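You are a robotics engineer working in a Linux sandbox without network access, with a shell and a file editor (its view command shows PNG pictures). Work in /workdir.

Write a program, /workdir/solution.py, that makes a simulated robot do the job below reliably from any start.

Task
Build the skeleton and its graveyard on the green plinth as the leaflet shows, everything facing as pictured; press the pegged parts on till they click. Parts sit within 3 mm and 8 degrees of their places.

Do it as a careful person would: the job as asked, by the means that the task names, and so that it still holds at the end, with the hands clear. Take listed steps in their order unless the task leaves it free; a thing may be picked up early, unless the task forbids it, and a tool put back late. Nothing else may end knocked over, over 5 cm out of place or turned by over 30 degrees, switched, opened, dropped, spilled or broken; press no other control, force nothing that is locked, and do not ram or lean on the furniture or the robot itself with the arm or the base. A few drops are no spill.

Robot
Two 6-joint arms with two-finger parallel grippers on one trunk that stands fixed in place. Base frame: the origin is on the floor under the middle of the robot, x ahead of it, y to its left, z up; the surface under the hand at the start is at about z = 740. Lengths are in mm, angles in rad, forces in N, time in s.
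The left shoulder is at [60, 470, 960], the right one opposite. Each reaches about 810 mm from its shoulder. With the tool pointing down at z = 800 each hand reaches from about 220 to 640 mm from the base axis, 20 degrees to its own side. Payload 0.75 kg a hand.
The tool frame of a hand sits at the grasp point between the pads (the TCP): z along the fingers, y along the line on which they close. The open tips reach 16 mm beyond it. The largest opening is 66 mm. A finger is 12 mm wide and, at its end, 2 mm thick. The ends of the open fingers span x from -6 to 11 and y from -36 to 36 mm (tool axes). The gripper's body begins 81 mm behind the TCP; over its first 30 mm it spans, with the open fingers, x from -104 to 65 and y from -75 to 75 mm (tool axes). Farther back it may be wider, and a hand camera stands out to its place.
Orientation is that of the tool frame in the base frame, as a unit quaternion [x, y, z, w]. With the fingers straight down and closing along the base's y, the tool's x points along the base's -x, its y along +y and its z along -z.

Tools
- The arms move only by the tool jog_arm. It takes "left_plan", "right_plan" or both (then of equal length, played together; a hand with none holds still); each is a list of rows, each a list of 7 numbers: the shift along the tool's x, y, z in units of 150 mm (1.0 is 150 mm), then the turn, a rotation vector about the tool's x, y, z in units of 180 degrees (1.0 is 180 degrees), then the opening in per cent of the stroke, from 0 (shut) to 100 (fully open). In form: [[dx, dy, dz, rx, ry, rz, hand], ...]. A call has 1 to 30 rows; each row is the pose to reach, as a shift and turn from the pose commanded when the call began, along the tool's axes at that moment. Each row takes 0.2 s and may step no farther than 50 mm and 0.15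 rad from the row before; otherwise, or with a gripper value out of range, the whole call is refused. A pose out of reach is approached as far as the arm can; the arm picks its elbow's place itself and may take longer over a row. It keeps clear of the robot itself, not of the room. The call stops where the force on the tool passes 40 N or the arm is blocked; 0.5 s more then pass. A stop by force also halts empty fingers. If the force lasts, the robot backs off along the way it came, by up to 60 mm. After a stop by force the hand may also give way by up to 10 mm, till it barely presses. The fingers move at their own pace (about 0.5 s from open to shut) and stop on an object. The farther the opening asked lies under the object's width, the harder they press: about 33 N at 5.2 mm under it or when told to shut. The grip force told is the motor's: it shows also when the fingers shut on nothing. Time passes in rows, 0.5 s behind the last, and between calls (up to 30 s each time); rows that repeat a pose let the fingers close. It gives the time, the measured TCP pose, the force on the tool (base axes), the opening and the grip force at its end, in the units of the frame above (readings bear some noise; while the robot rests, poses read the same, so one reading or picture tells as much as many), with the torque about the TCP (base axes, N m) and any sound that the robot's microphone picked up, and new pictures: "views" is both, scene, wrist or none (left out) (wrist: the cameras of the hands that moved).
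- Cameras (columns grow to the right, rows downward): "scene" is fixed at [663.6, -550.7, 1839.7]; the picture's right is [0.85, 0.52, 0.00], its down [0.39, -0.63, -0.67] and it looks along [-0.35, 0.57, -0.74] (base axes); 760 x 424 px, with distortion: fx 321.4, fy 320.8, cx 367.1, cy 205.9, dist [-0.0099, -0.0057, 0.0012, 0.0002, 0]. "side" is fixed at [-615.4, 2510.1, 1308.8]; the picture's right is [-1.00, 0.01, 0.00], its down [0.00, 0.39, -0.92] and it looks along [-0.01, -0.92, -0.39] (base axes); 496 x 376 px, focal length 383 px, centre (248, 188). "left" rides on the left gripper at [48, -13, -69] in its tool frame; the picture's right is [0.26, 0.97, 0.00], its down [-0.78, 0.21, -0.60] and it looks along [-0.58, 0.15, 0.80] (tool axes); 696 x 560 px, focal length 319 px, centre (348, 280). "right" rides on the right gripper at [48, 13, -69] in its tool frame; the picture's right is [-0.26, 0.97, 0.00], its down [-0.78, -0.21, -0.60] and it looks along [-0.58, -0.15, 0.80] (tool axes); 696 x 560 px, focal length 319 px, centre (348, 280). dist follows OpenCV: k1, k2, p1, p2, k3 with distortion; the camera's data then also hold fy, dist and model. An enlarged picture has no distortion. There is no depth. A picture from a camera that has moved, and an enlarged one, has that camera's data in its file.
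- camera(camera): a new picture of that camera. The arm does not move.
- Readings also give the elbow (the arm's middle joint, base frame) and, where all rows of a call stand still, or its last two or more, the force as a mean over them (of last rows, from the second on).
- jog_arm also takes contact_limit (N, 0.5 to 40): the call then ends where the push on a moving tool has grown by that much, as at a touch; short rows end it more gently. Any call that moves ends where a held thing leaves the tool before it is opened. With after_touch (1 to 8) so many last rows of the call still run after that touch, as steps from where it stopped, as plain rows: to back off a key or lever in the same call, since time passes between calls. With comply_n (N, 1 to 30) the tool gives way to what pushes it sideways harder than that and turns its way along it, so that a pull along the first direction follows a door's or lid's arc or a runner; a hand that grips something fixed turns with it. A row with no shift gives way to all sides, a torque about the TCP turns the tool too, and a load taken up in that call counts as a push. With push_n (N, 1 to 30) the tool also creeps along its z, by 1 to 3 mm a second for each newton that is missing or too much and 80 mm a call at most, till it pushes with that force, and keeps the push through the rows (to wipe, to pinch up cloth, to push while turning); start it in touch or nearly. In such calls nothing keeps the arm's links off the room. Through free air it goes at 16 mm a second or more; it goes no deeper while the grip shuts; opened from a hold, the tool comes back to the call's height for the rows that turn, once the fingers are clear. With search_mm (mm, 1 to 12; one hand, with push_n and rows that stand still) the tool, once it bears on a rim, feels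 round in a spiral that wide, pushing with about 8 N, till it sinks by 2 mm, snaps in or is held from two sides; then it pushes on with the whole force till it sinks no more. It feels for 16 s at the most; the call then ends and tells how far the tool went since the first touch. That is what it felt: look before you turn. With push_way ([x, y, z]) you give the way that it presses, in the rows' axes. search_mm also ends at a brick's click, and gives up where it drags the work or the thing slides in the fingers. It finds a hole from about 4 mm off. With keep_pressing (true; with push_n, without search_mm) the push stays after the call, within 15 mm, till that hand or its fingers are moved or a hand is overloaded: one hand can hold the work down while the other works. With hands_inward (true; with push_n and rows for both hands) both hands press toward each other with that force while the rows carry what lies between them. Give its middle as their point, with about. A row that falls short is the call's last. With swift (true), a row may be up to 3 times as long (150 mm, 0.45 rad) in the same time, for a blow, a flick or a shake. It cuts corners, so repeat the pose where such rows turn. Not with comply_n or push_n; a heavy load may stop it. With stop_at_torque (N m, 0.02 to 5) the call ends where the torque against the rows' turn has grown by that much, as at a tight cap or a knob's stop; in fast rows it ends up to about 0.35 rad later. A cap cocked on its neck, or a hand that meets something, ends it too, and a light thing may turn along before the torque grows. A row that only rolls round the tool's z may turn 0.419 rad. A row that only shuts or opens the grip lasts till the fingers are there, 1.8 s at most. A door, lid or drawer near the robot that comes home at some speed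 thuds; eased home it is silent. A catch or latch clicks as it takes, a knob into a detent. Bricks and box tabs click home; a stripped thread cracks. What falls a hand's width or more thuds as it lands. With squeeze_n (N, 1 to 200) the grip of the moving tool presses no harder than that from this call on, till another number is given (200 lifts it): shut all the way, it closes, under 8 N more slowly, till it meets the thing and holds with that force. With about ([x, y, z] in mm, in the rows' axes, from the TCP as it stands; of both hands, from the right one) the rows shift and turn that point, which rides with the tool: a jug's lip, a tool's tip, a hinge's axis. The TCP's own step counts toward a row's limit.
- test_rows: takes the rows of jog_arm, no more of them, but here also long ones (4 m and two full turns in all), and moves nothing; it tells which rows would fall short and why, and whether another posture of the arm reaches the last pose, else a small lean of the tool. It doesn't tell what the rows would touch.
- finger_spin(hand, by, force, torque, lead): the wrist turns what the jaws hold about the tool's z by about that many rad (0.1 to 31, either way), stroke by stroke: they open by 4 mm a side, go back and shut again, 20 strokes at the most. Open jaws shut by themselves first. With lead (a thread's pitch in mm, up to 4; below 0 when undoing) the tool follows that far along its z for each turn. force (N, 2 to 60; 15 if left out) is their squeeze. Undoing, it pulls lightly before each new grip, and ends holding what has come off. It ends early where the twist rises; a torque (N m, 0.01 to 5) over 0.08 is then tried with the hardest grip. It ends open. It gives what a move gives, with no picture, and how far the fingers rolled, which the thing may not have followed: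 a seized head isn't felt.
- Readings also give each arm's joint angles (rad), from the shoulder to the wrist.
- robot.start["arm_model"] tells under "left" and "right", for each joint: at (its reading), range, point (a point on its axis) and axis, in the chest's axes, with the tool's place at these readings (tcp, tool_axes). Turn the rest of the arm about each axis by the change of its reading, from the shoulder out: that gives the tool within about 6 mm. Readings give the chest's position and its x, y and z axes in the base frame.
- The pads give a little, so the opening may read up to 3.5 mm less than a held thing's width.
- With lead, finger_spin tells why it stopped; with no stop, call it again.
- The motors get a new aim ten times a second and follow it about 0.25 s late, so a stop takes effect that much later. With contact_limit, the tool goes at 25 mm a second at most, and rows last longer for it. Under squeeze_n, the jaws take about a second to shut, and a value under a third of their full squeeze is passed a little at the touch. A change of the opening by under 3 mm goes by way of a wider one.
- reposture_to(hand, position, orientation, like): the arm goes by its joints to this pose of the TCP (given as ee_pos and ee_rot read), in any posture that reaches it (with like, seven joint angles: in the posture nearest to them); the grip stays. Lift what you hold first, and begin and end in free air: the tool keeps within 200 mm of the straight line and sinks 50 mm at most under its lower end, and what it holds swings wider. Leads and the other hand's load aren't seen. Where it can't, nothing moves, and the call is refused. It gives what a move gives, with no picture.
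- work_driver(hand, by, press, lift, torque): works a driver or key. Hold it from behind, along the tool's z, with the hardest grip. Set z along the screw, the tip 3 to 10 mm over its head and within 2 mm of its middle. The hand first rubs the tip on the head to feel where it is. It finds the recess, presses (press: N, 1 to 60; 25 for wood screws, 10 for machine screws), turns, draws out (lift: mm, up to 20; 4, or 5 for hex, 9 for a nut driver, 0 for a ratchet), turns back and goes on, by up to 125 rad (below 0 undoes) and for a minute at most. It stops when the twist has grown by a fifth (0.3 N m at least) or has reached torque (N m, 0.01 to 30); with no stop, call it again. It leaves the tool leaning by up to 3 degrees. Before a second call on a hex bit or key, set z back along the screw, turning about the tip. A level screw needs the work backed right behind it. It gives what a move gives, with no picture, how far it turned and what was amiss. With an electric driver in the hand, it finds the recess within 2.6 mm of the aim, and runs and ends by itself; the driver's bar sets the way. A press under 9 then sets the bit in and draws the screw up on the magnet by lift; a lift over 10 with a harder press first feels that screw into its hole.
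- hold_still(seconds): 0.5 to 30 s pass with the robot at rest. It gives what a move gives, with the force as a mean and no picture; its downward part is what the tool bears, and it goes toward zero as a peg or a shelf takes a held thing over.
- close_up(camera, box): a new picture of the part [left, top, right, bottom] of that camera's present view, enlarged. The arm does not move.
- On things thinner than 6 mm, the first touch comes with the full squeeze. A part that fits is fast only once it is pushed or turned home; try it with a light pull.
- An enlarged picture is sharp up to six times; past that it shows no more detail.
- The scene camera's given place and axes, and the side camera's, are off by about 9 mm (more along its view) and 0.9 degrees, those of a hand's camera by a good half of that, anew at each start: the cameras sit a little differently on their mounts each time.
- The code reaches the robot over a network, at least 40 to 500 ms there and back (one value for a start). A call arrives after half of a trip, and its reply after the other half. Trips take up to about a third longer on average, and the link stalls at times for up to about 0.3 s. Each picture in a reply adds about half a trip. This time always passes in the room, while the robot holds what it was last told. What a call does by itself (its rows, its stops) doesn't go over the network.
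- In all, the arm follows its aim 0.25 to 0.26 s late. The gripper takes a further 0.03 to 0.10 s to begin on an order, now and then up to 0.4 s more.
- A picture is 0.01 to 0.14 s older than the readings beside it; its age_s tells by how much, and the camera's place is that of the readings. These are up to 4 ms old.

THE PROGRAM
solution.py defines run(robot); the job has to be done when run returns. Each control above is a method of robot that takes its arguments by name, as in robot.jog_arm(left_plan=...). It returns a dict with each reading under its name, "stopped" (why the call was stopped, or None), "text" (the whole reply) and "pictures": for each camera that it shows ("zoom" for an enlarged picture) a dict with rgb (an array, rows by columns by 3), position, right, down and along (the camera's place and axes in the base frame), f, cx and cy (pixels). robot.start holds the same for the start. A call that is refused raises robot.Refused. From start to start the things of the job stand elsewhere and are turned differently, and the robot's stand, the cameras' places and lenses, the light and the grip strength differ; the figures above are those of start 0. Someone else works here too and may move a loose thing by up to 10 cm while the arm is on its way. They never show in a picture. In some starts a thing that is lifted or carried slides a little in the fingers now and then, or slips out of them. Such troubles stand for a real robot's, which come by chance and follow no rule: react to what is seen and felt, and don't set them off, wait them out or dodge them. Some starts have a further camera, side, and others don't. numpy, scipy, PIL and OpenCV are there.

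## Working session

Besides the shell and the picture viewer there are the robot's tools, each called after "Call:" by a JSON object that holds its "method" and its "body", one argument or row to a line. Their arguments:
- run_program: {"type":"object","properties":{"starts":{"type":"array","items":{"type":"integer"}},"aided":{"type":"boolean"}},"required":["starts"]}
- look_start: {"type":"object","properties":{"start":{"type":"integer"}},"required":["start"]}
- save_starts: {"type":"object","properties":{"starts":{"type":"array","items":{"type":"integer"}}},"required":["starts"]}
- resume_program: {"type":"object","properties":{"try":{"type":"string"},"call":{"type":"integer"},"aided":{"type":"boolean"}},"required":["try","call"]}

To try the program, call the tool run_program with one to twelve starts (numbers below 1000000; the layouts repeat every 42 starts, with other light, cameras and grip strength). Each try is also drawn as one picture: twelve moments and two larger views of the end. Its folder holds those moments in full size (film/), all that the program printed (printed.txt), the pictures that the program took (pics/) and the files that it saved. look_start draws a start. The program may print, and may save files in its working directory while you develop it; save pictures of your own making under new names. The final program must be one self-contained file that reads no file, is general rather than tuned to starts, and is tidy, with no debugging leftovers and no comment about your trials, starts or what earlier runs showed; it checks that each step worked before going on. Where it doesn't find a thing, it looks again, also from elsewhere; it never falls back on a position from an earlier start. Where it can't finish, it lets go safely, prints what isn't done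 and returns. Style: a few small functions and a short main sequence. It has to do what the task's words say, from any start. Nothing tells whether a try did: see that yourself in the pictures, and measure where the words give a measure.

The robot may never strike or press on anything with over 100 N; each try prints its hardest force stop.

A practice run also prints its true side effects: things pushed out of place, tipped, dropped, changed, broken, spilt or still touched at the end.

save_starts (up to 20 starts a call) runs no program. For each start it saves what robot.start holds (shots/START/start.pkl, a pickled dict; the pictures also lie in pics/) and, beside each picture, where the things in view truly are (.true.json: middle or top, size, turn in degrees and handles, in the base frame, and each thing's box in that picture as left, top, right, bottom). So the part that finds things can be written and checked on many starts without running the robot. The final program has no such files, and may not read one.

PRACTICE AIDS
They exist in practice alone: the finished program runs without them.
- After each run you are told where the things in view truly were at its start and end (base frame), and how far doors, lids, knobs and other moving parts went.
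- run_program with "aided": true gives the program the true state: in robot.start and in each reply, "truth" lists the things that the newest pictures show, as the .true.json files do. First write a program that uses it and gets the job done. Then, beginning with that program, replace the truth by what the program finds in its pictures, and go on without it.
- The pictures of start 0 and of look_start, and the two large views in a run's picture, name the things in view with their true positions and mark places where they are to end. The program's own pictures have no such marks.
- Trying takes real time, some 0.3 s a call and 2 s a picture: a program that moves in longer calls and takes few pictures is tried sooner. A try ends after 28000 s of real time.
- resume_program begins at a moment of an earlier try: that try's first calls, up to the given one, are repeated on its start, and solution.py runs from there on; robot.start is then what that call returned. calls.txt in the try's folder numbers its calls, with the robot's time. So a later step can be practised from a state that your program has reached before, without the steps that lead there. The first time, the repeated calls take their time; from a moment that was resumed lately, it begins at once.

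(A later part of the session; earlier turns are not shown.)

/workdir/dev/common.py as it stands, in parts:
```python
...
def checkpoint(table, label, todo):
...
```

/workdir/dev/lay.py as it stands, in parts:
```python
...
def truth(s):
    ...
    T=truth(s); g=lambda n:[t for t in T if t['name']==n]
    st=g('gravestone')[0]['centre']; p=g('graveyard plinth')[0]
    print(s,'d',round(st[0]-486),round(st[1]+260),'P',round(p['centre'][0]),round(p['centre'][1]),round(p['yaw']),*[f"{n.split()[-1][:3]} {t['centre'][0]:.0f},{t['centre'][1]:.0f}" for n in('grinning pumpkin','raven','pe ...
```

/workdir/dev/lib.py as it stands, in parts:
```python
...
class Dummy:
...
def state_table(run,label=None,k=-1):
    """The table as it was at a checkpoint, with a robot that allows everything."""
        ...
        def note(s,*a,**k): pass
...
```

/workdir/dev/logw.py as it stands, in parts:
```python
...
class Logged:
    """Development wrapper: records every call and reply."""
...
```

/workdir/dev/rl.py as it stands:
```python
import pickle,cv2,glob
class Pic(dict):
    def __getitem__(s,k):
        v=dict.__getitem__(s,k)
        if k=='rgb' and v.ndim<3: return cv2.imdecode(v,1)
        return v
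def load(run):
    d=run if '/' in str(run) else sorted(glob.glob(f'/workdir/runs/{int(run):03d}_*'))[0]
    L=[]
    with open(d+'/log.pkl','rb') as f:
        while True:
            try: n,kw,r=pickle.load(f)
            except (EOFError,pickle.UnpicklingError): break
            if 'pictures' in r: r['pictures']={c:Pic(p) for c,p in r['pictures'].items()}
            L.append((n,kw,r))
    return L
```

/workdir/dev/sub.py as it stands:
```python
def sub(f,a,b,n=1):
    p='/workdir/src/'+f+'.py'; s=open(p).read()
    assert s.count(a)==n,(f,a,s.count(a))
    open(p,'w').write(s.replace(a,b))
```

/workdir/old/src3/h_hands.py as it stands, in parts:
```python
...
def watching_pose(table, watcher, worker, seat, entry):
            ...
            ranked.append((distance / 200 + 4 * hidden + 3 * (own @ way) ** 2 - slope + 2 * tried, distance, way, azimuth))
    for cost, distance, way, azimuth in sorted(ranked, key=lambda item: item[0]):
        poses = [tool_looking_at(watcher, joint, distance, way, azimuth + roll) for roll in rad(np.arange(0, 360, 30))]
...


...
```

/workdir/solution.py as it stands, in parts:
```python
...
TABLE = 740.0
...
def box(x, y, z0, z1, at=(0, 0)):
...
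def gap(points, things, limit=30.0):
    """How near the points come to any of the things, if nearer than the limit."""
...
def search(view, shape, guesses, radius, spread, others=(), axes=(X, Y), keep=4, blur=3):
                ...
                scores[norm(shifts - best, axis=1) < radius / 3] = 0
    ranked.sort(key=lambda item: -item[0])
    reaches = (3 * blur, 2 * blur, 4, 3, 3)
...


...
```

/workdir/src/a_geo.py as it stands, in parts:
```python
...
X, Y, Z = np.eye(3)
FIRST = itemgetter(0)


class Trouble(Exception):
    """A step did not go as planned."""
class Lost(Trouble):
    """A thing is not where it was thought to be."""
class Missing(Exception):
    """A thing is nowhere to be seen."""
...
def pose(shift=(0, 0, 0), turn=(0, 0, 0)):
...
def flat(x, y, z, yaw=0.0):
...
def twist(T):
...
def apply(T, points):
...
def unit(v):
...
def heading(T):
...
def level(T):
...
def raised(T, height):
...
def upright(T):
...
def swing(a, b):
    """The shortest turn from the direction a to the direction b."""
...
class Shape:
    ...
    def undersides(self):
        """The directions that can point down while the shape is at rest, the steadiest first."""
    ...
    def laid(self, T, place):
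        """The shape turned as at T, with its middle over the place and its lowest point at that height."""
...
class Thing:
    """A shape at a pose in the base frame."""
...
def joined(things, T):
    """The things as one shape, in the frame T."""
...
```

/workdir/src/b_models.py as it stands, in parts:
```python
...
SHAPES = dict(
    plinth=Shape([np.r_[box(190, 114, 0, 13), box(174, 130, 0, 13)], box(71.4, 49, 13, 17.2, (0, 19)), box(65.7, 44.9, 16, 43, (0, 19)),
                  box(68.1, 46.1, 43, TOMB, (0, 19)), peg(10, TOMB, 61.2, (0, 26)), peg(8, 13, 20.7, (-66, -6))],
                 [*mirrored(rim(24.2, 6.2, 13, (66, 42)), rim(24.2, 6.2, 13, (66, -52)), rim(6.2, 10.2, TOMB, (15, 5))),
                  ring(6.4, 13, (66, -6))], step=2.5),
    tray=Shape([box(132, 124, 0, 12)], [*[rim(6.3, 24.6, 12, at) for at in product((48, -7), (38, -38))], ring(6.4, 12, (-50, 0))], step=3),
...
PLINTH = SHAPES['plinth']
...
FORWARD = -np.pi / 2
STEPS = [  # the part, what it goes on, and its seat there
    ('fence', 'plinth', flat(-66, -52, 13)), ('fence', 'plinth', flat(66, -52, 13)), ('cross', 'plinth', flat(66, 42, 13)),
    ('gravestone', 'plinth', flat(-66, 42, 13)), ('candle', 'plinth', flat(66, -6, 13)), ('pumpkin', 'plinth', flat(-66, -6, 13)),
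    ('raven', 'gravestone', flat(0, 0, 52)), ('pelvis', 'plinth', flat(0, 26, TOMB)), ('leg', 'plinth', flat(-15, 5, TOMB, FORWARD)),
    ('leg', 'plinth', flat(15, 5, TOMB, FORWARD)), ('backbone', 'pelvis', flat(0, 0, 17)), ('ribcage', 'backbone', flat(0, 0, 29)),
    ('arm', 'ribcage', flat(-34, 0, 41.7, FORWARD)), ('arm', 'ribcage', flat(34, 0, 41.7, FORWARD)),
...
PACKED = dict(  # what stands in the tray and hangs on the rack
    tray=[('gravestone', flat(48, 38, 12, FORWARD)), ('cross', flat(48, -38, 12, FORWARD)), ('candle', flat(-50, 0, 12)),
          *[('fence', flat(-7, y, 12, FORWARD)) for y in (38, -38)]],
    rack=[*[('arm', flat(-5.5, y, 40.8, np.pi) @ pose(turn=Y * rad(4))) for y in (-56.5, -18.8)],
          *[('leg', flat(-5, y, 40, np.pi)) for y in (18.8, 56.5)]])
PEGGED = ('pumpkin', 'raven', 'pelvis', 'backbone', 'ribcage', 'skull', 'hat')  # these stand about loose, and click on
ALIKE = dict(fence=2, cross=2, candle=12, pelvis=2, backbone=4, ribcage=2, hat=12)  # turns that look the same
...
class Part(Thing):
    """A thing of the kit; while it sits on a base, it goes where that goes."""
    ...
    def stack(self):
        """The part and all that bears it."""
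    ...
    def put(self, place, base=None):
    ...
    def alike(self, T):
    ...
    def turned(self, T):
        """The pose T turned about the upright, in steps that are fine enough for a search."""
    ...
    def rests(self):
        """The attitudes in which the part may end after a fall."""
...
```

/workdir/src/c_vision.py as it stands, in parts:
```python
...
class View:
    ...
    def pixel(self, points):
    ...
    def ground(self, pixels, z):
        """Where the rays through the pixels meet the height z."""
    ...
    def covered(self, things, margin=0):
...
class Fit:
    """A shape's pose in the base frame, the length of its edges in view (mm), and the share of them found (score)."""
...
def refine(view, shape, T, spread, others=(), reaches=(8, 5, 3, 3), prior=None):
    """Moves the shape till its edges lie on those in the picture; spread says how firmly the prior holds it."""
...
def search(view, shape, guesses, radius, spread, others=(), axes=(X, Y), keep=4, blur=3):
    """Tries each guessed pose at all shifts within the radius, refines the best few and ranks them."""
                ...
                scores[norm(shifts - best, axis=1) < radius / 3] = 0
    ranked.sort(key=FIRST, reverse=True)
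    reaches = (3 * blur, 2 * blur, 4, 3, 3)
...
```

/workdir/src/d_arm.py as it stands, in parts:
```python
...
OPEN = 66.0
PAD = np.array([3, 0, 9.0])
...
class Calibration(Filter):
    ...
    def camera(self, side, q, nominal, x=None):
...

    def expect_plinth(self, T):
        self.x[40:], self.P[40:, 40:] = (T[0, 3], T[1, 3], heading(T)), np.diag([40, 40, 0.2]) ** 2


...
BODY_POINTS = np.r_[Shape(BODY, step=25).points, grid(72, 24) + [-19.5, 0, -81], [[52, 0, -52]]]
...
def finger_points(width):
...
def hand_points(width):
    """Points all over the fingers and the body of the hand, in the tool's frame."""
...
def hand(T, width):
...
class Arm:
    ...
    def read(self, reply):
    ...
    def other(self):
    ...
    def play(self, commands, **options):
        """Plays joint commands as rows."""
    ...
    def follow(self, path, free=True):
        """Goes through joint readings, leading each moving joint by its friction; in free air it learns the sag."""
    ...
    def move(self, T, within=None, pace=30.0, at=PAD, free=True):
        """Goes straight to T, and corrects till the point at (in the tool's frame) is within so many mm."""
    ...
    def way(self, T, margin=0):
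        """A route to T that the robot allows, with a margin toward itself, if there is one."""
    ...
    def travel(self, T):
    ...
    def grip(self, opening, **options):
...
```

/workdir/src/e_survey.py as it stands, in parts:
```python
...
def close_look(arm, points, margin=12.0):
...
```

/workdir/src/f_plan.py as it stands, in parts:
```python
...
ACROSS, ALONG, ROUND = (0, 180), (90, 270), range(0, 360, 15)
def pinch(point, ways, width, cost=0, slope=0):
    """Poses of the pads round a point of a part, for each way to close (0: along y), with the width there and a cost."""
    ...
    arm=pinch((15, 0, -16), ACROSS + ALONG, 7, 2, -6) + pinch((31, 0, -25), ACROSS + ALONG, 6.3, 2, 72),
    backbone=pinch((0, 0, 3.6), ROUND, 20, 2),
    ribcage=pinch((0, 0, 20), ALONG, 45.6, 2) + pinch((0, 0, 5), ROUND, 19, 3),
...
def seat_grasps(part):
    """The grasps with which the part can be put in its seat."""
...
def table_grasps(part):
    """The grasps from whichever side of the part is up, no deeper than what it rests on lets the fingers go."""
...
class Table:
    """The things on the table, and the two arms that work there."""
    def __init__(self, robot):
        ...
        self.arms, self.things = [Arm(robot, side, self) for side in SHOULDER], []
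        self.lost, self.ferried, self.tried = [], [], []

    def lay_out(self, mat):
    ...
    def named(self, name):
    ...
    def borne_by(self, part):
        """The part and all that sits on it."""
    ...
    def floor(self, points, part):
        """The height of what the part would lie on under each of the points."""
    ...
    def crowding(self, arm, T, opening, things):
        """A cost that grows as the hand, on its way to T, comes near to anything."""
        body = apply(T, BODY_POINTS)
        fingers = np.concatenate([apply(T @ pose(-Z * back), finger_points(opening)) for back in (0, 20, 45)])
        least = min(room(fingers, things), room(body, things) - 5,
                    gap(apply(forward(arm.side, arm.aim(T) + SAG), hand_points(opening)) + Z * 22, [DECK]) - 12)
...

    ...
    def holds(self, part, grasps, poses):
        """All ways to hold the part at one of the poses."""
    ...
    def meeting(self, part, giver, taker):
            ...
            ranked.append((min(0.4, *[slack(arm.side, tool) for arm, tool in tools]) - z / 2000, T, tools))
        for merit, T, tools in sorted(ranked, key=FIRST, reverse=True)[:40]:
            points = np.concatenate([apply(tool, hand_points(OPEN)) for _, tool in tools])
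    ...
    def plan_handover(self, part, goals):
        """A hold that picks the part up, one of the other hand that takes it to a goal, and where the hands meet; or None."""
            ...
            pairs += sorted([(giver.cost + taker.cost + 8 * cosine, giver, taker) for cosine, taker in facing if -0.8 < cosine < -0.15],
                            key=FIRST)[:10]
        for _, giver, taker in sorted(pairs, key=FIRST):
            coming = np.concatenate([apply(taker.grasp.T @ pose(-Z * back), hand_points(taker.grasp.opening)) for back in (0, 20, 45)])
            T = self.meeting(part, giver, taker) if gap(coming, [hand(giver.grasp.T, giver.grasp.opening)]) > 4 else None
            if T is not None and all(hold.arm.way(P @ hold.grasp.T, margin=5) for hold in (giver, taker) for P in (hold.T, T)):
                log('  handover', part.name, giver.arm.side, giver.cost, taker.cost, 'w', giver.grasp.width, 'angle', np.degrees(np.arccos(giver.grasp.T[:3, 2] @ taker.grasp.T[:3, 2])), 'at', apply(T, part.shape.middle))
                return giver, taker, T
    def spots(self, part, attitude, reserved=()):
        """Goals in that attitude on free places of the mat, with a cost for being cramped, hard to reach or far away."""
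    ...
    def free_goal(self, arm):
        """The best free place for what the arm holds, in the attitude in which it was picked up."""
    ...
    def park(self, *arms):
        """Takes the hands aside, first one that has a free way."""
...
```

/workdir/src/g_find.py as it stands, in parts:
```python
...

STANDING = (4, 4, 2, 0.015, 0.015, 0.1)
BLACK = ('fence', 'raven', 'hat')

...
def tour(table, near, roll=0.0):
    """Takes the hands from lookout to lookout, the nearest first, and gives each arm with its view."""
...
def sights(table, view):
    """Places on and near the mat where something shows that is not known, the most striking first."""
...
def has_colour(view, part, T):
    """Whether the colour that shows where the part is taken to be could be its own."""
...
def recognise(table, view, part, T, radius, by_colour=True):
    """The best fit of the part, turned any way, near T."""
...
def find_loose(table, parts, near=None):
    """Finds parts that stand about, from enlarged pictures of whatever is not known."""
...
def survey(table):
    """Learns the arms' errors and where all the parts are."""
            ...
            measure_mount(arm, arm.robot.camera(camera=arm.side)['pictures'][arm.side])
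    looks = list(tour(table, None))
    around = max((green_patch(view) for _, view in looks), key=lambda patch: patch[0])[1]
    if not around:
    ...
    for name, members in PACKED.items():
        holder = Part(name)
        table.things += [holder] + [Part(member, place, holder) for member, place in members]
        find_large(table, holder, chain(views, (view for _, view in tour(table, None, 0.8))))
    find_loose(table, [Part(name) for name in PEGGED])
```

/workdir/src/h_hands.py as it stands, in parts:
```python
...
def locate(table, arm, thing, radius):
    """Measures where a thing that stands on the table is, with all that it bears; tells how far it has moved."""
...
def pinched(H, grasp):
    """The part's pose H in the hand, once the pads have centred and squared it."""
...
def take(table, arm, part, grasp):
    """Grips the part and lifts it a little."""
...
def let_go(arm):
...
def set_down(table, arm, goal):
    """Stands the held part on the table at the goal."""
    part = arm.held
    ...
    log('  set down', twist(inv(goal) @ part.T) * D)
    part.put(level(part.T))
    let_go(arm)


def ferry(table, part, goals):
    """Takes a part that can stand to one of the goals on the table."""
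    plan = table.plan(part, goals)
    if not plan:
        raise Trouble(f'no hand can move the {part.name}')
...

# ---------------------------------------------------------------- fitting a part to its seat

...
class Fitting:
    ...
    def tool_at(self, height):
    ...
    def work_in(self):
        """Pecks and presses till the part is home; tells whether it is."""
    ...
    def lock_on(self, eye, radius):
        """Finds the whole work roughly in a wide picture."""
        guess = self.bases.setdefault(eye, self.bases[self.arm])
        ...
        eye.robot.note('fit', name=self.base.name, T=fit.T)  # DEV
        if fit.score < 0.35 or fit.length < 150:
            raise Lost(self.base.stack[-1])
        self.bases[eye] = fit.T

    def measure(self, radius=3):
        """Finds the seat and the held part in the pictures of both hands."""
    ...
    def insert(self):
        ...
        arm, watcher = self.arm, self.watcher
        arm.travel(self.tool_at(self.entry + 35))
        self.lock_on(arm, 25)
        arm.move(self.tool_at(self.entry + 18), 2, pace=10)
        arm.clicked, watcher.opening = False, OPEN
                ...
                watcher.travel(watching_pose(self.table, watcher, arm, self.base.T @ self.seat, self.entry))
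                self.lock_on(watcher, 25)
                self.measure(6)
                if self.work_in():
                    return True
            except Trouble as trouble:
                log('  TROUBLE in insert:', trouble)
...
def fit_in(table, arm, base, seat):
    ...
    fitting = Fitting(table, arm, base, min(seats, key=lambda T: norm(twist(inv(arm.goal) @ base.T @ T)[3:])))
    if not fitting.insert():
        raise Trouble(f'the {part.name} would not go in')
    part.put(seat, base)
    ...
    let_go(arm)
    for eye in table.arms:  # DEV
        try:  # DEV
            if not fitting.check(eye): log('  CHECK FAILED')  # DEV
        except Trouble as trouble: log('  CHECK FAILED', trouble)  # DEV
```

```bash
cd /workdir; wc -l src/*.py; grep -n "def \|^class " src/f_plan.py src/g_find.py src/h_hands.py src/i_main.py | cut -c1-130; cd dev; python - <<'E'
from sub import sub
sub('f_plan',"backbone=pinch((0, 0, 7.5), ROUND, 20, 2)","backbone=pinch((0, 0, 3.6), ROUND, 20, 2)")
sub('a_geo',"first = itemgetter(0)\n","FIRST = itemgetter(0)\n")
sub('f_plan',"key=first)","key=FIRST)",2)
sub('f_plan',"key=lambda item: -item[0])[:40]","key=FIRST, reverse=True)[:40]")
sub('h_hands',"key=lambda item: item[0])","key=FIRST)")
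sub('c_vision',"ranked.sort(key=lambda item: -item[0])","ranked.sort(key=FIRST, reverse=True)")
sub('e_survey',"x","x",open('/workdir/src/e_survey.py').read().count('x'))
E
timeout 500 python t44.py backbone "330,200" 2
```

```text
  258 src/a_geo.py
  106 src/b_models.py
  156 src/c_vision.py
  349 src/d_arm.py
   98 src/e_survey.py
  214 src/f_plan.py
  155 src/g_find.py
  355 src/h_hands.py
   88 src/i_main.py
   14 src/y_dev.py
 1793 total
src/f_plan.py:8:def pinch(point, ways, width, cost=0, slope=0):
src/f_plan.py:52:def tilted(grips, tilts):
src/f_plan.py:57:def seat_grasps(part):
src/f_plan.py:62:def table_grasps(part):
src/f_plan.py:77:def strain(arm, T):
src/f_plan.py:83:def room(points, things):
src/f_plan.py:88:class Table:
src/f_plan.py:91:    def __init__(self, robot):
src/f_plan.py:96:    def lay_out(self, mat):
src/f_plan.py:101:    def named(self, name):
src/f_plan.py:104:    def others(self, *parts):
src/f_plan.py:107:    def borne_by(self, part):
src/f_plan.py:111:    def floor(self, points, part):
src/f_plan.py:120:    def crowding(self, arm, T, opening, things):
src/f_plan.py:129:    def plan(self, part, grasps, goals, limit=np.inf):
src/f_plan.py:150:    def holds(self, part, grasps, poses):
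src/f_plan.py:158:    def meeting(self, part, giver, taker):
src/f_plan.py:173:    def plan_handover(self, part, goals):
src/f_plan.py:187:    def spots(self, part, attitude, reserved=()):
src/f_plan.py:203:    def free_goal(self, arm):
src/f_plan.py:205:        def cost(spot):
src/f_plan.py:210:    def park(self, *arms):
src/g_find.py:9:def channels(view):
src/g_find.py:13:def green_patch(view):
src/g_find.py:26:def blue_mat(views):
src/g_find.py:40:def lookouts(arm, roll=0.0):
src/g_find.py:51:def tour(table, near, roll=0.0):
src/g_find.py:60:def sights(table, view):
src/g_find.py:73:def has_colour(view, part, T):
src/g_find.py:82:def recognise(table, view, part, T, radius, by_colour=True):
src/g_find.py:92:def find_loose(table, parts, near=None):
src/g_find.py:116:def find_large(table, base, views):
src/g_find.py:132:def survey(table):
src/h_hands.py:5:def lowered(view, T, drop):
src/h_hands.py:11:def locate(table, arm, thing, radius):
src/h_hands.py:28:def sighted(table, arm, part, T, radius):
src/h_hands.py:40:def pinched(H, grasp):
src/h_hands.py:46:def take(table, arm, part, grasp):
src/h_hands.py:67:def let_go(arm):
src/h_hands.py:73:def low_way(table, arm, goal):
src/h_hands.py:87:def set_down(table, arm, goal):
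src/h_hands.py:102:def ferry(table, part, goals):
src/h_hands.py:114:def watching_pose(table, watcher, worker, seat, entry):
src/h_hands.py:141:class Fitting:
src/h_hands.py:144:    def __init__(self, table, arm, base, seat):
src/h_hands.py:151:    def offset(self):
src/h_hands.py:156:    def point(self):
src/h_hands.py:160:    def height(self):
src/h_hands.py:163:    def within(self, height, aside):
src/h_hands.py:167:    def tool_at(self, height):
src/h_hands.py:170:    def miss(self, height):
src/h_hands.py:174:    def hover(self, height):
src/h_hands.py:181:    def aim(self):
src/h_hands.py:191:    def dip(self):
src/h_hands.py:202:    def peck(self):
src/h_hands.py:212:    def press(self):
src/h_hands.py:224:    def work_in(self):
src/h_hands.py:234:    def blocks(self, eye, tool):
src/h_hands.py:240:    def lock_on(self, eye, radius):
src/h_hands.py:252:    def measure(self, radius=3):
src/h_hands.py:258:        def poses(x):
src/h_hands.py:263:        def find(view, j, shape, radius, things, floor):
src/h_hands.py:278:        def around(j, shape, k):
src/h_hands.py:301:    def insert(self):
src/h_hands.py:326:    def check(self, eye):
src/h_hands.py:342:def fit_in(table, arm, base, seat):
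src/i_main.py:5:def recover(table, trouble):
src/i_main.py:26:def insist(table, step, *details):
src/i_main.py:42:def bring_plinth(table):
src/i_main.py:61:def add_part(table, part, base, seat):
src/i_main.py:79:def build(table, todo):
backbone [ 0.7  0.7 -0. ] 0:SHl9+3w20 90:-Hl8+3w20 180:-Hl8+3w20 270:-Hl9+3w20 22
backbone [-0. -1.  0.] 0:SHl11+1w20 90:SHl11+3w20 180:-Hl11+3w20 270:-Hl12+3w20 28
```

```bash
cd /workdir/dev; python - <<'E'
from sub import sub
import re
# ---- planning
sub('f_plan','''    def plan_handover(self, part, goals):
        """A hold that picks the part up, one of the other hand that takes it to a goal, and where the hands meet; or None."""
        takers, pairs = list(self.holds(part, seat_grasps(part), goals[:2])), []
        for giver in self.holds(part, table_grasps(part), [part.T]):
''','''    def plan_handover(self, part, givers, goals):
        """One of the givers' holds, one of the other hand that takes the part to a goal, and where the two meet; or None."""
        takers, pairs = list(self.holds(part, seat_grasps(part), goals)), []
        for giver in givers:
''')
sub('f_plan','''            coming = np.concatenate([apply(taker.grasp.T @ pose(-Z * back), hand_points(taker.grasp.opening)) for back in (0, 20, 45)])
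            T = self.meeting(part, giver, taker) if gap(coming, [hand(giver.grasp.T, giver.grasp.opening)]) > 4 else None
            if T is not None and all(hold.arm.way(P @ hold.grasp.T, margin=5) for hold in (giver, taker) for P in (hold.T, T)):
''','''            fingers, body = approach(taker.grasp.T, taker.grasp.opening)
            giving = [hand(giver.grasp.T, giver.grasp.opening)]
            T = self.meeting(part, giver, taker) if gap(fingers, giving) > 4 and gap(body, giving) > 20 else None
            if T is not None and all(hold.arm.way(P @ hold.grasp.T, margin=5) for hold in (giver, taker) for P in (hold.T, T)):
''')
sub('f_plan','''        body = apply(T, BODY_POINTS)
        fingers = np.concatenate([apply(T @ pose(-Z * back), finger_points(opening)) for back in (0, 20, 45)])
''','''        fingers, body = approach(T, opening)
''')
sub('f_plan','''def room(points, things):''','''def approach(T, opening):
    """Points on the fingers as they come in to the tool pose T, and on the body of the hand there."""
    return np.concatenate([apply(T @ pose(-Z * back), finger_points(opening)) for back in (0, 20, 45)]), apply(T, BODY_POINTS)


def room(points, things):''')
sub('f_plan',"self.lost, self.ferried, self.tried = [], [], []","self.lost, self.ferried, self.tried, self.setbacks = [], [], [], 0")
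sub('d_arm','''    def expect_plinth(self, T):''','''    def forget_plinth(self):
        self.P[40:] = self.P[:, 40:] = 0

    def expect_plinth(self, T):''')

# ---- finding
p='/workdir/src/g_find.py'; s=open(p).read()
a=s.index('def sights('); b=s.index('def has_colour(')
s=s[:a]+'''def sights(table, view, known, seen):
    """Places on and near the mat, other than those seen, where more shows than the known things; the most striking first."""
    dx, dy = (cv2.Sobel(view.image, -1, i, 1 - i, scale=1 / 8) for i in (1, 0))
    weight = cv2.erode(view.free, np.ones((5, 5))) * ~view.covered(known, 4) / ((dx * dx + dy * dy).sum(2) + 0.03 ** 2)
    xx, xy, yy = (cv2.GaussianBlur(weight * products.sum(2), (0, 0), 9) for products in (dx * dx, dx * dy, dy * dy))
    corners = (xx + yy) / 2 - np.hypot((xx - yy) / 2, xy)
    peaks = np.argwhere((corners == cv2.dilate(corners, np.ones((21, 21)))) & (corners > 0.07))
    places = view.ground(peaks[np.argsort(-corners[tuple(peaks.T)]), ::-1], TABLE + 18)
    inside = ((places[:, :2] > table.mat[0] - [50, 130]) & (places[:, :2] < table.mat[1] + [90, 130])).all(1)
    for place in places[inside & (unit(view.camera[:3, 3] - places)[:, 2] > 0.8)]:
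        if all(norm(place - other) > 18 for other in seen):
            seen.append(place)
            yield place


'''+s[b:]
a=s.index('def recognise('); b=s.index('def survey(')
s=s[:a]+'''def recognise(table, view, part, guesses, radius, by_colour=False):
    """The best fit of the part near any of the guessed poses, facing any way."""
    others, spread = table.others(part), STANDING if all(map(upright, guesses)) else TUMBLED
    fits = search(view, part.shape, guesses, radius, spread, others, keep=6 + len(guesses) // 80, blur=5)
    fits = [fit for fit in fits if not by_colour or has_colour(view, part, fit.T)] or [Fit(guesses[0])]
    if fits[0].score > 0.4 and part.name not in ALIKE:
        fits = [refine(view, part.shape, fits[0].T @ pose(turn=Z * a), spread, others, (4, 3, 3)) for a in rad(np.arange(0, 360, 45))]
    return max(fits, key=lambda fit: fit.evidence)


def lowered(view, T, drop):
    """T moved along the line of sight, where a picture tells least, so that it sinks by about so much."""
    ray = 0.025 * (T[:3, 3] - view.camera[:3, 3])
    return pose(-drop * ray * ray[2] / (1 + ray[2] ** 2)) @ T


def rested(table, view, thing, T):
    """The pose T, as found in the view, with the thing at rest on what lies under it."""
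    def height(T):
        points = apply(T, shape.corners)
        return (points[:, 2] - table.floor(points, thing)).min()

    shape = thing.shape
    for down in shape.undersides[shape.undersides @ -T[2, :3] > 0.99][:1]:
        T = T @ pose(shape.middle) @ swing(down, -T[2, :3]) @ pose(-shape.middle)
    T = lowered(view, T, height(T))
    return raised(T, -height(T))


def find_standing(table, parts):
    """Finds the parts that stand about, from enlarged pictures of whatever is not known."""
    best = {part: Fit(None) for part in parts}
    for roll, enough in ((0, 0.58), (0.8, 0.5), (-0.8, 0.45)):
        seen = []
        for arm, view in tour(table, None, roll):
            for place in sights(table, view, table.things, seen):
                if gap(place[None], [part for part in parts if part not in best]) > 15:
                    zoom = close_look(arm, place + box(120, 120, 0, 0), 0)
                    fits = {part: recognise(table, zoom, part, part.turned(flat(*place[:2], TABLE)), 32, by_colour=True) for part in best}
                    part = max(fits, key=lambda part: fits[part].evidence)
                    log('  sight', place[:2], *[f'{p.name[:3]} {f.score:.2f}/{f.evidence:.0f}' for p, f in fits.items() if f.length])
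                    best[part] = max(best[part], fits[part], key=lambda fit: fit.evidence)
                for part in [part for part in best if best[part].score > enough]:
                    part.put(level(best.pop(part).T))
                    table.things.append(part)
                    log('found', part.name, twist(part.T) * D)
                if not best:
                    return
    raise Missing(*best)


def fallen_poses(table, view, part, place):
    """The poses in which a lost part may show at that place."""
    spot = view.ground(view.pixel(place), table.floor(place[None], part)[0] + 8)[0] - Z * 8
    resting = [T for rest in part.rests() for T in part.turned(part.shape.laid(rest, spot))]
    return resting + [base.T @ seat for seat, base in part.seats]


def find_again(table, part):
    """Finds a part that has been dropped, knocked or moved: in a seat, or at rest in any attitude."""
    table.things, near, best = table.others(part), part.middle, (Fit(None), None)
    for roll, enough in ((0, 0.62), (0.8, 0.55), (-0.8, 0.5)):
        seen = []
        for arm, view in tour(table, near[:2], roll):
            places = sights(table, view, [thing for thing in table.things if thing.name not in TOPS], seen)
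            for place in sorted(places, key=lambda place: norm(place - near)):
                zoom = close_look(arm, place + box(140, 140, 0, 0), 0)
                fit = recognise(table, zoom, part, fallen_poses(table, zoom, part, place), 36)
                log('  sight', place[:2], fit.score, fit.length / part.shape.radius, fit.evidence, -fit.T[2, :3])
                arm.robot.note('fit', name=part.name, T=fit.T)  # DEV
                if fit.length > 3 * part.shape.radius and fit.evidence > best[0].evidence:
                    best = fit, zoom
                if best[0].score > 0.72:
                    break
            if best[0].score > enough:
                T = best[0].T
                seats = [(seat, base) for seat, base in part.seats if any(norm(twist(inv(P) @ T) * [1, 1, 1, 40, 40, 40]) < 9 for P in part.alike(base.T @ seat))]
                part.put(*seats[-1] if seats else [rested(table, best[1], part, T)])
                log('found again', part.name, part.base, part.middle, -part.T[2, :3])
                return table.things.append(part)
    raise Missing(part)


def find_large(table, base, views):
    """Finds the plinth, the tray or the rack, with all that sits on it, in the first view that shows it well."""
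    shape, best = joined(table.borne_by(base), base.T), Fit(None)
    for view in views:
        middle = view.ground(view.centre - [0, 0.4 * view.f], TABLE)[0]
        fit = search(view, shape, base.turned(pose(middle)), 200, (6, 6, 4, 0.02, 0.02, 0.1), keep=6, blur=4)[0]
        best = max(best, fit, key=lambda fit: (fit.score > 0.5, fit.evidence))
        if best.score > 0.66 and best.length > 6 * shape.radius:
            break
    log('found', base.name, best.score, best.length / shape.radius, twist(best.T) * D if best.score else '')
    if best.score < 0.5:
        raise Lost(base)
    base.put(level(best.T))


'''+s[b:]
open(p,'w').write(s)
sub('g_find',"STANDING = (4, 4, 2, 0.015, 0.015, 0.1)\n","STANDING, TUMBLED = (4, 4, 2, 0.015, 0.015, 0.1), (4, 4, 4, 0.1, 0.1, 0.1)  # how far a pose may be from its guess\n")
sub('g_find',"holder = Part(name)","holder = Part(name, np.eye(4))")
sub('g_find',"find_loose(table, [Part(name) for name in PEGGED])","find_standing(table, [Part(name) for name in PEGGED])\n    return True")
sub('g_find','''    looks = list(tour(table, None))
''','''    table.calibration.forget_plinth()
    looks = list(tour(table, None))
''')

# ---- hands
p='/workdir/src/h_hands.py'; s=open(p).read()
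a=s.index('def lowered('); b=s.index('def pinched(')
s=s[:a]+'''def locate(table, arm, thing):
    """Measures where a thing that rests on the table is, with all that it bears."""
    borne = table.borne_by(thing)
    view = close_look(arm, np.concatenate([part.corners for part in borne]), 60)
    if thing.name in TOPS:
        guesses = [thing.T @ pose(turn=Z * a) for a in rad([-5, 0, 5])]
        fit = search(view, joined(borne, thing.T), guesses, 25, STANDING, table.others(*borne), keep=6, blur=5)[0]
    else:
        fit = recognise(table, view, thing, thing.turned(thing.T), 25)
    log('  locate', thing.name, fit.score, fit.length / thing.shape.radius, twist(inv(thing.T) @ fit.T) * D)
    arm.robot.note('fit', name=thing.name, T=fit.T)  # DEV
    if fit.score < 0.45 or fit.length < 2 * thing.shape.radius:
        raise Lost(thing)
    thing.put(rested(table, view, thing, fit.T))


def locate_held(arm, part):
    """Measures where the part that the other hand holds is."""
    giver, view = arm.other, close_look(arm, part.corners, 40)
    swung = [giver.tool @ pose(PAD, Y * angle) @ pose(-PAD) @ part.place for angle in rad(np.arange(-24, 25, 8))]
    fit = search(view, part.shape, swung, 15, TUMBLED, [hand(giver.tool, giver.width + 3)], view.camera[:3, :2].T, keep=10, blur=5)[0]
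    log('  locate held', part.name, fit.score, fit.length / part.shape.radius, twist(inv(part.T) @ fit.T) * D)
    arm.robot.note('fit', name=part.name, T=fit.T)  # DEV
    if fit.score < 0.35:
        raise Lost(part)
    part.put(inv(giver.tool) @ fit.T, giver)


def sighted(table, arm, part, T):
    """The part's pose as the hand's camera sees it, near T."""
    things = [*table.others(part), hand(arm.other.tool, arm.other.width + 3)]
    things = [Thing(other.shape, T @ inv(part.T) @ other.T) for other in things]
    view = close_look(arm, apply(T, part.shape.corners), 18)
    fit = search(view, part.shape, [T], 4, STANDING if upright(T) else (4, 4, 4, 0.03, 0.03, 0.03), things, keep=3, blur=5)[0]
    log('  sighted', part.name, fit.score, twist(inv(T) @ fit.T) * D)
    arm.robot.note('fit', name=part.name, T=fit.T)  # DEV
    if fit.score < 0.33:
        raise Lost(part)
    return lowered(view, fit.T, (apply(fit.T, part.shape.middle) - part.middle)[2])


'''+s[b:]
a=s.index('def take('); b=s.index('def let_go(')
s=s[:a]+'''def take(table, arm, part, grasp):
    """Grips the part and lifts it a little, or takes it over from the other hand."""
    arm.opening, arm.grasp, arm.goal, planned = grasp.opening, grasp, None, part.T @ grasp.T
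    offered = part.base is arm.other
    arm.travel(planned @ pose(-Z * ((110 if part.name == 'plinth' else 65) + 15 * (table.setbacks % 3))))
    if offered:
        locate_held(arm, part)
    else:
        locate(table, arm, part.stack[-1])
    moved = twist(inv(planned) @ part.T @ grasp.T)
    if norm(moved[:3]) > 18 or norm(moved[3:]) > rad(12):
        raise Trouble(f'the {part.name} stands otherwise than was thought')
    T = sighted(table, arm, part, part.T)
    arm.move(T @ grasp.T @ pose(-Z * 24), 2)
    T = sighted(table, arm, part, T)
    low = not (offered or upright(T))
    arm.move(raised(T, -1.5 * low) @ grasp.T, 1, pace=10, free=not low)
    H = pinched(inv(arm.tool) @ T, grasp)
    arm.grip(0)
    log('  width', arm.width, grasp.width, twist(H @ grasp.T)[:3])
    if abs(arm.width - grasp.width + 1.5) > 3.5:
        raise Lost(part)
    arm.held, arm.origin = part, level(T) if offered else T
    part.put(H, arm)
    if offered:
        let_go(arm.other)
    else:
        arm.move(raised(arm.tool, 8 if part.name == 'plinth' else 18), pace=4, free=False)


'''+s[b:]
open(p,'w').write(s)
sub('h_hands','"""Stands the held part on the table at the goal."""','"""Puts the held part down on the table at the goal."""')
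sub('h_hands','''    part.put(level(part.T))
    let_go(arm)


def ferry(table, part, goals):
    """Takes a part that can stand to one of the goals on the table."""
    plan = table.plan(part, goals)
''','''    part.put(goal)
    let_go(arm)


def free_goals(table, part, reserved=()):
    """Goals on the mat: upright if the part can stand, and as it lies if it has fallen."""
    standing = table.spots(part, np.eye(4), reserved) if part.name in PEGGED else []
    return standing + [(T, cost + 4) for T, cost in table.spots(part, part.T, reserved) if not upright(T)]


def ferry(table, part, goals):
    """Takes a part to one of the goals on the table."""
    plan = table.plan(part, table_grasps(part), goals)
''')
sub('h_hands','''    set_down(table, arm, goal)


# ---''','''    set_down(table, arm, goal)


def hand_over(table, part, goals):
    """Picks a fallen part up and passes it to the other hand, which can take it to one of the goals; tells whether it could."""
    if part.base not in table.arms:
        plan = table.plan_handover(part, table.holds(part, table_grasps(part), [part.T]), goals)
        if not plan:
            return False
        take(table, plan[0].arm, part, plan[0].grasp)
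    arm = part.base
    plan = table.plan_handover(part, [Hold(0, arm, arm.grasp._replace(T=inv(part.place)), part.T)], goals)
    if not plan:
        set_down(table, arm, table.free_goal(arm))
        return False
    _, taker, meeting = plan
    arm.travel(meeting @ inv(part.place))
    take(table, taker.arm, part, taker.grasp)
    taker.arm.goal = taker.T
    table.park(arm)
    return True


# ---''')
sub('h_hands','"""Finds the whole work roughly in a wide picture."""','"""Finds the whole work roughly in a wide picture; tells whether it did."""')
sub('h_hands','''        if fit.score < 0.35 or fit.length < 150:
            raise Lost(self.base.stack[-1])
        self.bases[eye] = fit.T
''','''        found = fit.score > 0.35 and fit.length > 150
        if found:
            self.bases[eye] = fit.T
        return found
''')
sub('h_hands','''        arm.travel(self.tool_at(self.entry + 35))
        self.lock_on(arm, 25)
''','''        arm.travel(self.tool_at(self.entry + 35 + 15 * (self.table.setbacks % 3)))
        if not self.lock_on(arm, 25):
            raise Lost(self.base.stack[-1])
''')
sub('h_hands','''                self.lock_on(watcher, 25)
                self.measure(6)
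                if self.work_in():
                    return True
''','''                if self.lock_on(watcher, 25):
                    self.measure(6)
                    if self.work_in():
                        return True
''')
sub('h_hands','''    if not fitting.insert():
''','''    part.seats.append((seat, base))
    if not fitting.insert():
''')
sub('h_hands','''    for eye in table.arms:  # DEV
        try:  # DEV
            if not fitting.check(eye): log('  CHECK FAILED')  # DEV
        except Trouble as trouble: log('  CHECK FAILED', trouble)  # DEV
''','''    if not (fitting.check(arm.other) or fitting.check(arm)):
        raise Lost(part)
''')
E
cat > ../src/i_main.py <<'E'


# ---------------------------------------------------------------- the job

def clear_hands(table):
    """Notes what has slipped out of the fingers, opens those that hold nothing, and takes the hands aside."""
    for arm in table.arms:
        if arm.emptied:
            table.lost.append(arm.held)
            arm.held.put(level(arm.held.T))
            arm.held = None
    for arm in table.arms:
        if not arm.held and not arm.opening:
            let_go(arm)
    table.park(*table.arms)


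def put_down_loads(table):
    for arm in table.arms:
        if arm.held:
            set_down(table, arm, table.free_goal(arm))


def recover(table):
    """Gets the hands clear after a trouble, and looks for what was lost."""
    clear_hands(table)
    while table.lost:
        thing = table.lost[0]
        if thing.base in table.arms:
            put_down_loads(table)
        if thing.name in TOPS:
            find_large(table, thing, (view for _, view in tour(table, thing.T[:2, 3], 0.8 * (table.setbacks % 3 - 1))))
        else:
            find_again(table, thing)
        table.lost = [other for other in table.lost if other is not thing]


def insist(table, step, *details):
    """Repeats a step till it tells that it is done."""
    trouble, table.tried, table.setbacks = None, [], 0
    for _ in range(12):
        try:
            if trouble:
                recover(table)
            trouble = None
            if step(table, *details):
                return
        except (Trouble, table.arms[0].robot.Refused) as error:
            log('TROUBLE', repr(error))
            trouble, table.setbacks = error, table.setbacks + 1
            table.lost += error.args if isinstance(error, Lost) else []
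    raise trouble or Trouble('the tries ran out')


def bring_plinth(table):
    """Sets the plinth where both hands reach and see it well, after clearing that place."""
    put_down_loads(table)
    plinth, = table.named('plinth')
    holders = [thing for thing in table.things if thing.name in PACKED]
    stations = [flat(max(310, table.mat[0, 0] + 65) + dx, dy, TABLE, FORWARD) for dx in (0, -20) for dy in (0, 20, -20, 40, -40)]
    station = Thing(PLINTH, max(stations, key=lambda T: gap(apply(T, PLINTH.some), holders, 20)))
    off = twist(inv(station.T) @ plinth.T)
    blockers = [thing for thing in table.things if thing.name in PEGGED and gap(thing.corners, [station]) < 15]
    if norm(off[:2]) < 20 and abs(off[5]) < rad(8):
        return True
    if blockers:
        ferry(table, blockers[0], free_goals(table, blockers[0], [station]))
    else:
        ferry(table, plinth, [(station.T, 0)])


def pick_up(table, part, seats):
    """Gets the part into a hand that can take it to one of the seats, or else to a handier place; tells which."""
    pegged = part.name in PEGGED
    if part.base in table.arms or not upright(part.T):
        if hand_over(table, part, [T for T, _ in table.spots(part, np.eye(4))[:8:2]] if pegged else seats[:2]):
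            if pegged:
                set_down(table, part.base, part.base.goal)
            return not pegged
    else:
        plan = table.plan(part, seat_grasps(part), [(T, 0) for T in seats], 5 if pegged and part not in table.ferried else np.inf)
        if plan:
            arm, grasp, goal = plan
            take(table, arm, part, grasp)
            arm.goal = goal
            return True
    ferry(table, part, free_goals(table, part))
    table.ferried.append(part)
    return False


def add_part(table, part, base, seat):
    """Takes the part to its seat on the base; tells whether it is there."""
    ready = part.base in table.arms and part.base.goal is not None
    if part.base is not base and (ready or pick_up(table, part, part.alike(base.T @ seat))):
        fit_in(table, part.base, base, seat)
    return part.base is base


def build(table, todo):
    insist(table, survey)
    insist(table, bring_plinth)
    while todo:
        name, base, seat = todo[0]
        checkpoint(table, name, todo)  # DEV
        part = next(part for part in table.named(name) if part.stack[-1].name != 'plinth')
        insist(table, add_part, part, table.named(base)[0], seat)
        todo.pop(0)


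def run(robot):
    table, todo = Table(robot), list(STEPS)
    try:
        build(table, todo)
    except Exception as error:
        print(f'Stopped by {error!r}. Not built in:', ', '.join(name for name, _, _ in todo))
    for step in (clear_hands, put_down_loads, clear_hands):
        with suppress(Trouble, robot.Refused):
            step(table)
E
python - <<'E'
from sub import sub
sub('a_geo','from copy import copy\n','from contextlib import suppress\nfrom copy import copy\n')
E
cd ..; dev/build.sh dev/m10.py; python dev/lint.py
```

```text
1989 solution.py
undefined set()
unused {'run', 'true_pose'}
```

```bash
cd /workdir/dev; python - <<'E'
from sub import sub
sub('h_hands','''def take(table, arm, part, grasp):
    """Grips the part and lifts it a little, or takes it over from the other hand."""
    arm.opening, arm.grasp, arm.goal, planned = grasp.opening, grasp, None, part.T @ grasp.T
''','''def take(table, part, arm, grasp, goal=None):
    """Grips the part and lifts it a little, or takes it over from the other hand; the goal is a seat that the grasp suits."""
    arm.opening, arm.grasp, arm.goal, planned = grasp.opening, grasp, goal, part.T @ grasp.T
''')
sub('h_hands',"arm.held, arm.origin = part, level(T) if offered else T","arm.held, arm.origin = part, T")
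sub('h_hands',"    take(table, arm, part, grasp)\n    set_down","    take(table, part, arm, grasp)\n    set_down")
p='/workdir/src/h_hands.py'; s=open(p).read()
a=s.index('def hand_over('); b=s.index('# ---------------------------------------------------------------- fitting')
s=s[:a]+'''def hand_over(table, part, seats):
    """Picks a fallen part up and passes it to the other hand, which stands it up or keeps it for its seat; tells whether it could."""
    stands = part.name in PEGGED
    goals = [T for T, _ in table.spots(part, np.eye(4))[:8:2]] if stands else seats[:2]
    if part.base not in table.arms:
        plan = table.plan_handover(part, table.holds(part, table_grasps(part), [part.T]), goals)
        if not plan:
            return False
        take(table, part, plan[0].arm, plan[0].grasp)
    arm = part.base
    plan = table.plan_handover(part, [Hold(0, arm, arm.grasp._replace(T=inv(part.place)), part.T)], goals)
    if not plan:
        set_down(table, arm, table.free_goal(arm))
        return False
    _, taker, meeting = plan
    arm.travel(meeting @ inv(part.place))
    take(table, part, taker.arm, taker.grasp, None if stands else taker.T)
    taker.arm.origin = taker.T
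    table.park(arm)
    if stands:
        set_down(table, taker.arm, taker.T)
    return True


'''+s[b:]
open(p,'w').write(s)
p='/workdir/src/i_main.py'; s=open(p).read()
a=s.index('def pick_up('); b=s.index('def build(')
s=s[:a]+'''def fetch(table, part, seats):
    """Gets the part into a hand that can take it to one of the seats, or at least to a handier place."""
    if not upright(part.base.origin if part.base in table.arms else part.T):
        if hand_over(table, part, seats):
            return
    else:
        put_down_loads(table)
        limit = 5 if part.name in PEGGED and part not in table.ferried else np.inf
        plan = table.plan(part, seat_grasps(part), [(T, 0) for T in seats], limit)
        if plan:
            return take(table, part, *plan)
    ferry(table, part, free_goals(table, part))
    table.ferried.append(part)


def add_part(table, part, base, seat):
    """Takes the next step toward the part's seat on the base; tells whether it is there."""
    if part.base in table.arms and part.base.goal is not None:
        fit_in(table, part.base, base, seat)
    elif part.base is not base:
        fetch(table, part, part.alike(base.T @ seat))
    return part.base is base


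'''+s[b:]
open(p,'w').write(s)
sub('i_main',"for _ in range(12):","for _ in range(16):")
E
cat > m11.py <<'E'

def run(robot):
    """Practice: drops chosen parts on the way."""
    import traceback, os
    global take
    robot = Logged(robot); robot.t0 = _time.time()
    start = int(os.path.basename(os.getcwd()).split('start')[1])
    plan = PLANS[start].split()
    table = Table(robot); drops = [n[:-1] for n in plan if n.endswith('!')]; rng = np.random.default_rng(start + SEED)
    real_take = take
    def take(table, part, arm, grasp, goal=None):
        real_take(table, part, arm, grasp, goal)
        if part.name in drops and part.name == current[0]:
            drops.remove(part.name)
            end = goal if goal is not None else flat(380, 100 * arm.outward, TABLE, heading(part.T))
            path = arm.way(raised(end, 45) @ grasp.T); k = int(len(path) * rng.uniform(0.1, 0.6)) + 1
            arm.follow(path[:k]); arm.opening = min(OPEN, grasp.width + 10); log('DROP at', part.middle)
            arm.play([q + arm.bias for q in path[k:k + 3]]); arm.grip(0)
            raise Trouble('still held')
    current = [None]
    try:
        insist(table, survey); insist(table, bring_plinth)
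        steps = list(STEPS)
        for name in plan:
            step = next(s for s in steps if s[0] == name.strip('!')); steps = [s for s in steps if s is not step]; name, base, seat = step
            checkpoint(table, name, steps); current[0] = name
            part = next(part for part in table.named(name) if part.stack[-1].name != 'plinth')
            try: insist(table, add_part, part, table.named(base)[0], seat)
            except Exception as e:
                log(traceback.format_exc()); print('FAILED', name, repr(e))
                clear_hands(table); put_down_loads(table); clear_hands(table); table.lost = []
                if name in ('pelvis', 'backbone', 'ribcage', 'skull', 'gravestone'): break
        table.park(*table.arms)
    except BaseException as e:
        log(traceback.format_exc()); print('FAILED', repr(e))
    print('real', round(_time.time() - robot.t0))
    robot.camera(camera='scene')
E
cat > m11a.py <<'E'
SEED = 0
PLANS = {17: 'gravestone raven pumpkin!', 19: 'gravestone! raven', 15: 'pelvis! backbone!', 9: 'fence! cross!', 22: 'leg! candle!', 14: 'pelvis backbone ribcage! skull!'}
E
cat m11.py m11a.py > /tmp/main.py; cd ..; dev/build.sh /tmp/main.py; python dev/lint.py
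```

```text
2010 solution.py
undefined set()
unused {'true_pose', 'restore', 'run'}
```

```bash
cd /workdir/dev; cat > t45.py <<'E'
from lib import *
from lay import truth
import lib,time
# dry run of the planner over all layouts
NAMES={'raven':'raven','pumpkin':'grinning pumpkin','pelvis':'pelvis','backbone':'backbone','ribcage':'ribcage','skull':'grinning skull','hat':'top hat'}
lib.log=lambda *a:0
def table_for(s):
    t=state_table('035_16',k=0); T=truth(s)+truth(s+42)+truth(s+84)
    g=lambda n:[x for x in T if x['name']==n and -640<x['centre'][1]<520 and x['centre'][0]<680]
    st=np.array(g('gravestone')[0]['centre']); d=np.array([st[0]-486,st[1]+260]).round(-1)
    t.lay_out(t.mat+d-[50,0])
    put=lambda n,x:t.named(n)[0].put(flat(*x['centre'][:2],TABLE,rad(x['yaw']))@pose(-SHAPES[n].middle*[1,1,0]))
    put('plinth',g('graveyard plinth')[0])
    for n in('tray','rack'): t.named(n)[0].put(pose(np.r_[d-[50,0],0])@t.named(n)[0].T)
    miss=[]
    for n,N in NAMES.items():
        if g(N): put(n,g(N)[0])
        else: miss.append(n); t.named(n)[0].put(flat(400,900,TABLE))
    return t,miss
def fake_take(table,part,arm,grasp,goal=None): part.base=None
def fake_ferry(table,part,goals):
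    plan=table.plan(part,table_grasps(part),goals)
    if not plan: raise Trouble(part.name)
    out.append(f'{part.name[:3]}>'+('' if plan[1].cost<3 else f'(w{plan[1].width})')); part.put(plan[2])
lib.ferry=fake_ferry
for s in map(int,sys.argv[1:]):
    t,miss=table_for(s); out=[]; t0=time.time()
    try:
        for k in range(9):
            if bring_plinth(t): break
        for name,base,seat in STEPS:
            part=next(p for p in t.named(name) if p.stack[-1].name!='plinth'); base=t.named(base)[0]
            for k in range(4):
                if name in miss: break
                if t.plan(part,seat_grasps(part),[(T,0) for T in part.alike(base.T@seat)],5 if name in PEGGED and not k else np.inf): break
                fake_ferry(t,part,free_goals(t,part))
            else: out.append('LOOP '+name)
            part.put(seat,base)
    except Trouble as e: out.append('FAIL '+str(e))
    print(s,*out,'unseen',miss,round(time.time()-t0),flush=True)
E
(timeout 560 python t45.py $(seq 0 20) > /tmp/a.txt 2>&1 &  timeout 560 python t45.py $(seq 21 41) > /tmp/b.txt 2>&1; wait); cat /tmp/a.txt /tmp/b.txt
```

```text
0 sku> pli> pum> unseen ['hat'] 5
1 pum> pli> unseen ['hat'] 4
2 rib> rav> bac> pli> unseen ['hat'] 9
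3 pel> rav> pli> pum> sku> unseen ['hat'] 8
4 pel> rav> pli> pum> unseen ['hat'] 9
5 rav> pli> pum> unseen ['hat'] 6
6 pli> rav> FAIL arm unseen ['hat'] 4
7 rib> sku> pli> rav> bac> unseen ['hat'] 9
8 rib> bac> pli> sku> unseen ['pelvis'] 8
9 rib> sku> pli> pum> unseen ['hat'] 7
10 sku> bac> pli> unseen ['hat'] 8
11 pel> sku> pli> unseen ['raven'] 5
12 pli> pum> rav> unseen ['hat'] 6
13 rib> pli> pum> unseen ['hat'] 7
14 pel> sku> pli> unseen ['hat'] 5
15 rib> pel> pum> pli> bac> unseen ['hat'] 9
16 rib> pel> pli> bac> unseen ['hat'] 7
17 sku> pli> pum> unseen ['raven'] 7
18 pel> sku> pli> unseen ['hat'] 4
19 rib> pel> pli> rav>(w11) unseen ['hat'] 6
20 pel> pli> pum> sku> unseen ['hat'] 6
21 sku> pli> bac> unseen [] 6
22 rib> pel> rav> pli> pum> unseen ['hat'] 8
23 rib> pel> pli> pum> unseen ['hat'] 9
24 pel> sku> rav> pli> pum> unseen ['hat'] 12
25 rib> pel> sku> pli> unseen ['hat'] 9
26 pel> rav> pli> pum> unseen ['hat'] 7
27 rib> pel> pli> rav> rav> rav> rav> LOOP raven unseen ['hat'] 8
28 rib> pel> bac> pli> rav> unseen ['hat'] 9
29 rib> sku> rav> pli> FAIL pelvis unseen ['hat'] 8
30 rib>(w8) pli> rav> rav> rav> rav> LOOP raven unseen ['hat'] 9
31 rib> sku> bac> pli> FAIL pelvis unseen ['hat'] 10
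32 rib> pel> pli> pum> unseen ['hat'] 6
33 sku> pli> pum> bac> unseen ['raven', 'pelvis'] 9
34 sku> hat> pli> unseen ['pelvis'] 9
35 pli> rav> unseen ['hat'] 4
36 sku> rav> pli> unseen ['hat'] 5
37 rib> pel> sku> pli> pum> unseen ['hat'] 10
38 sku> rav> pli> unseen ['hat'] 3
39 sku> pli> pum> unseen ['hat'] 4
40 rib> sku> rav> bac> pli> unseen ['hat'] 8
41 pel> pli> rav> unseen ['hat'] 3
```

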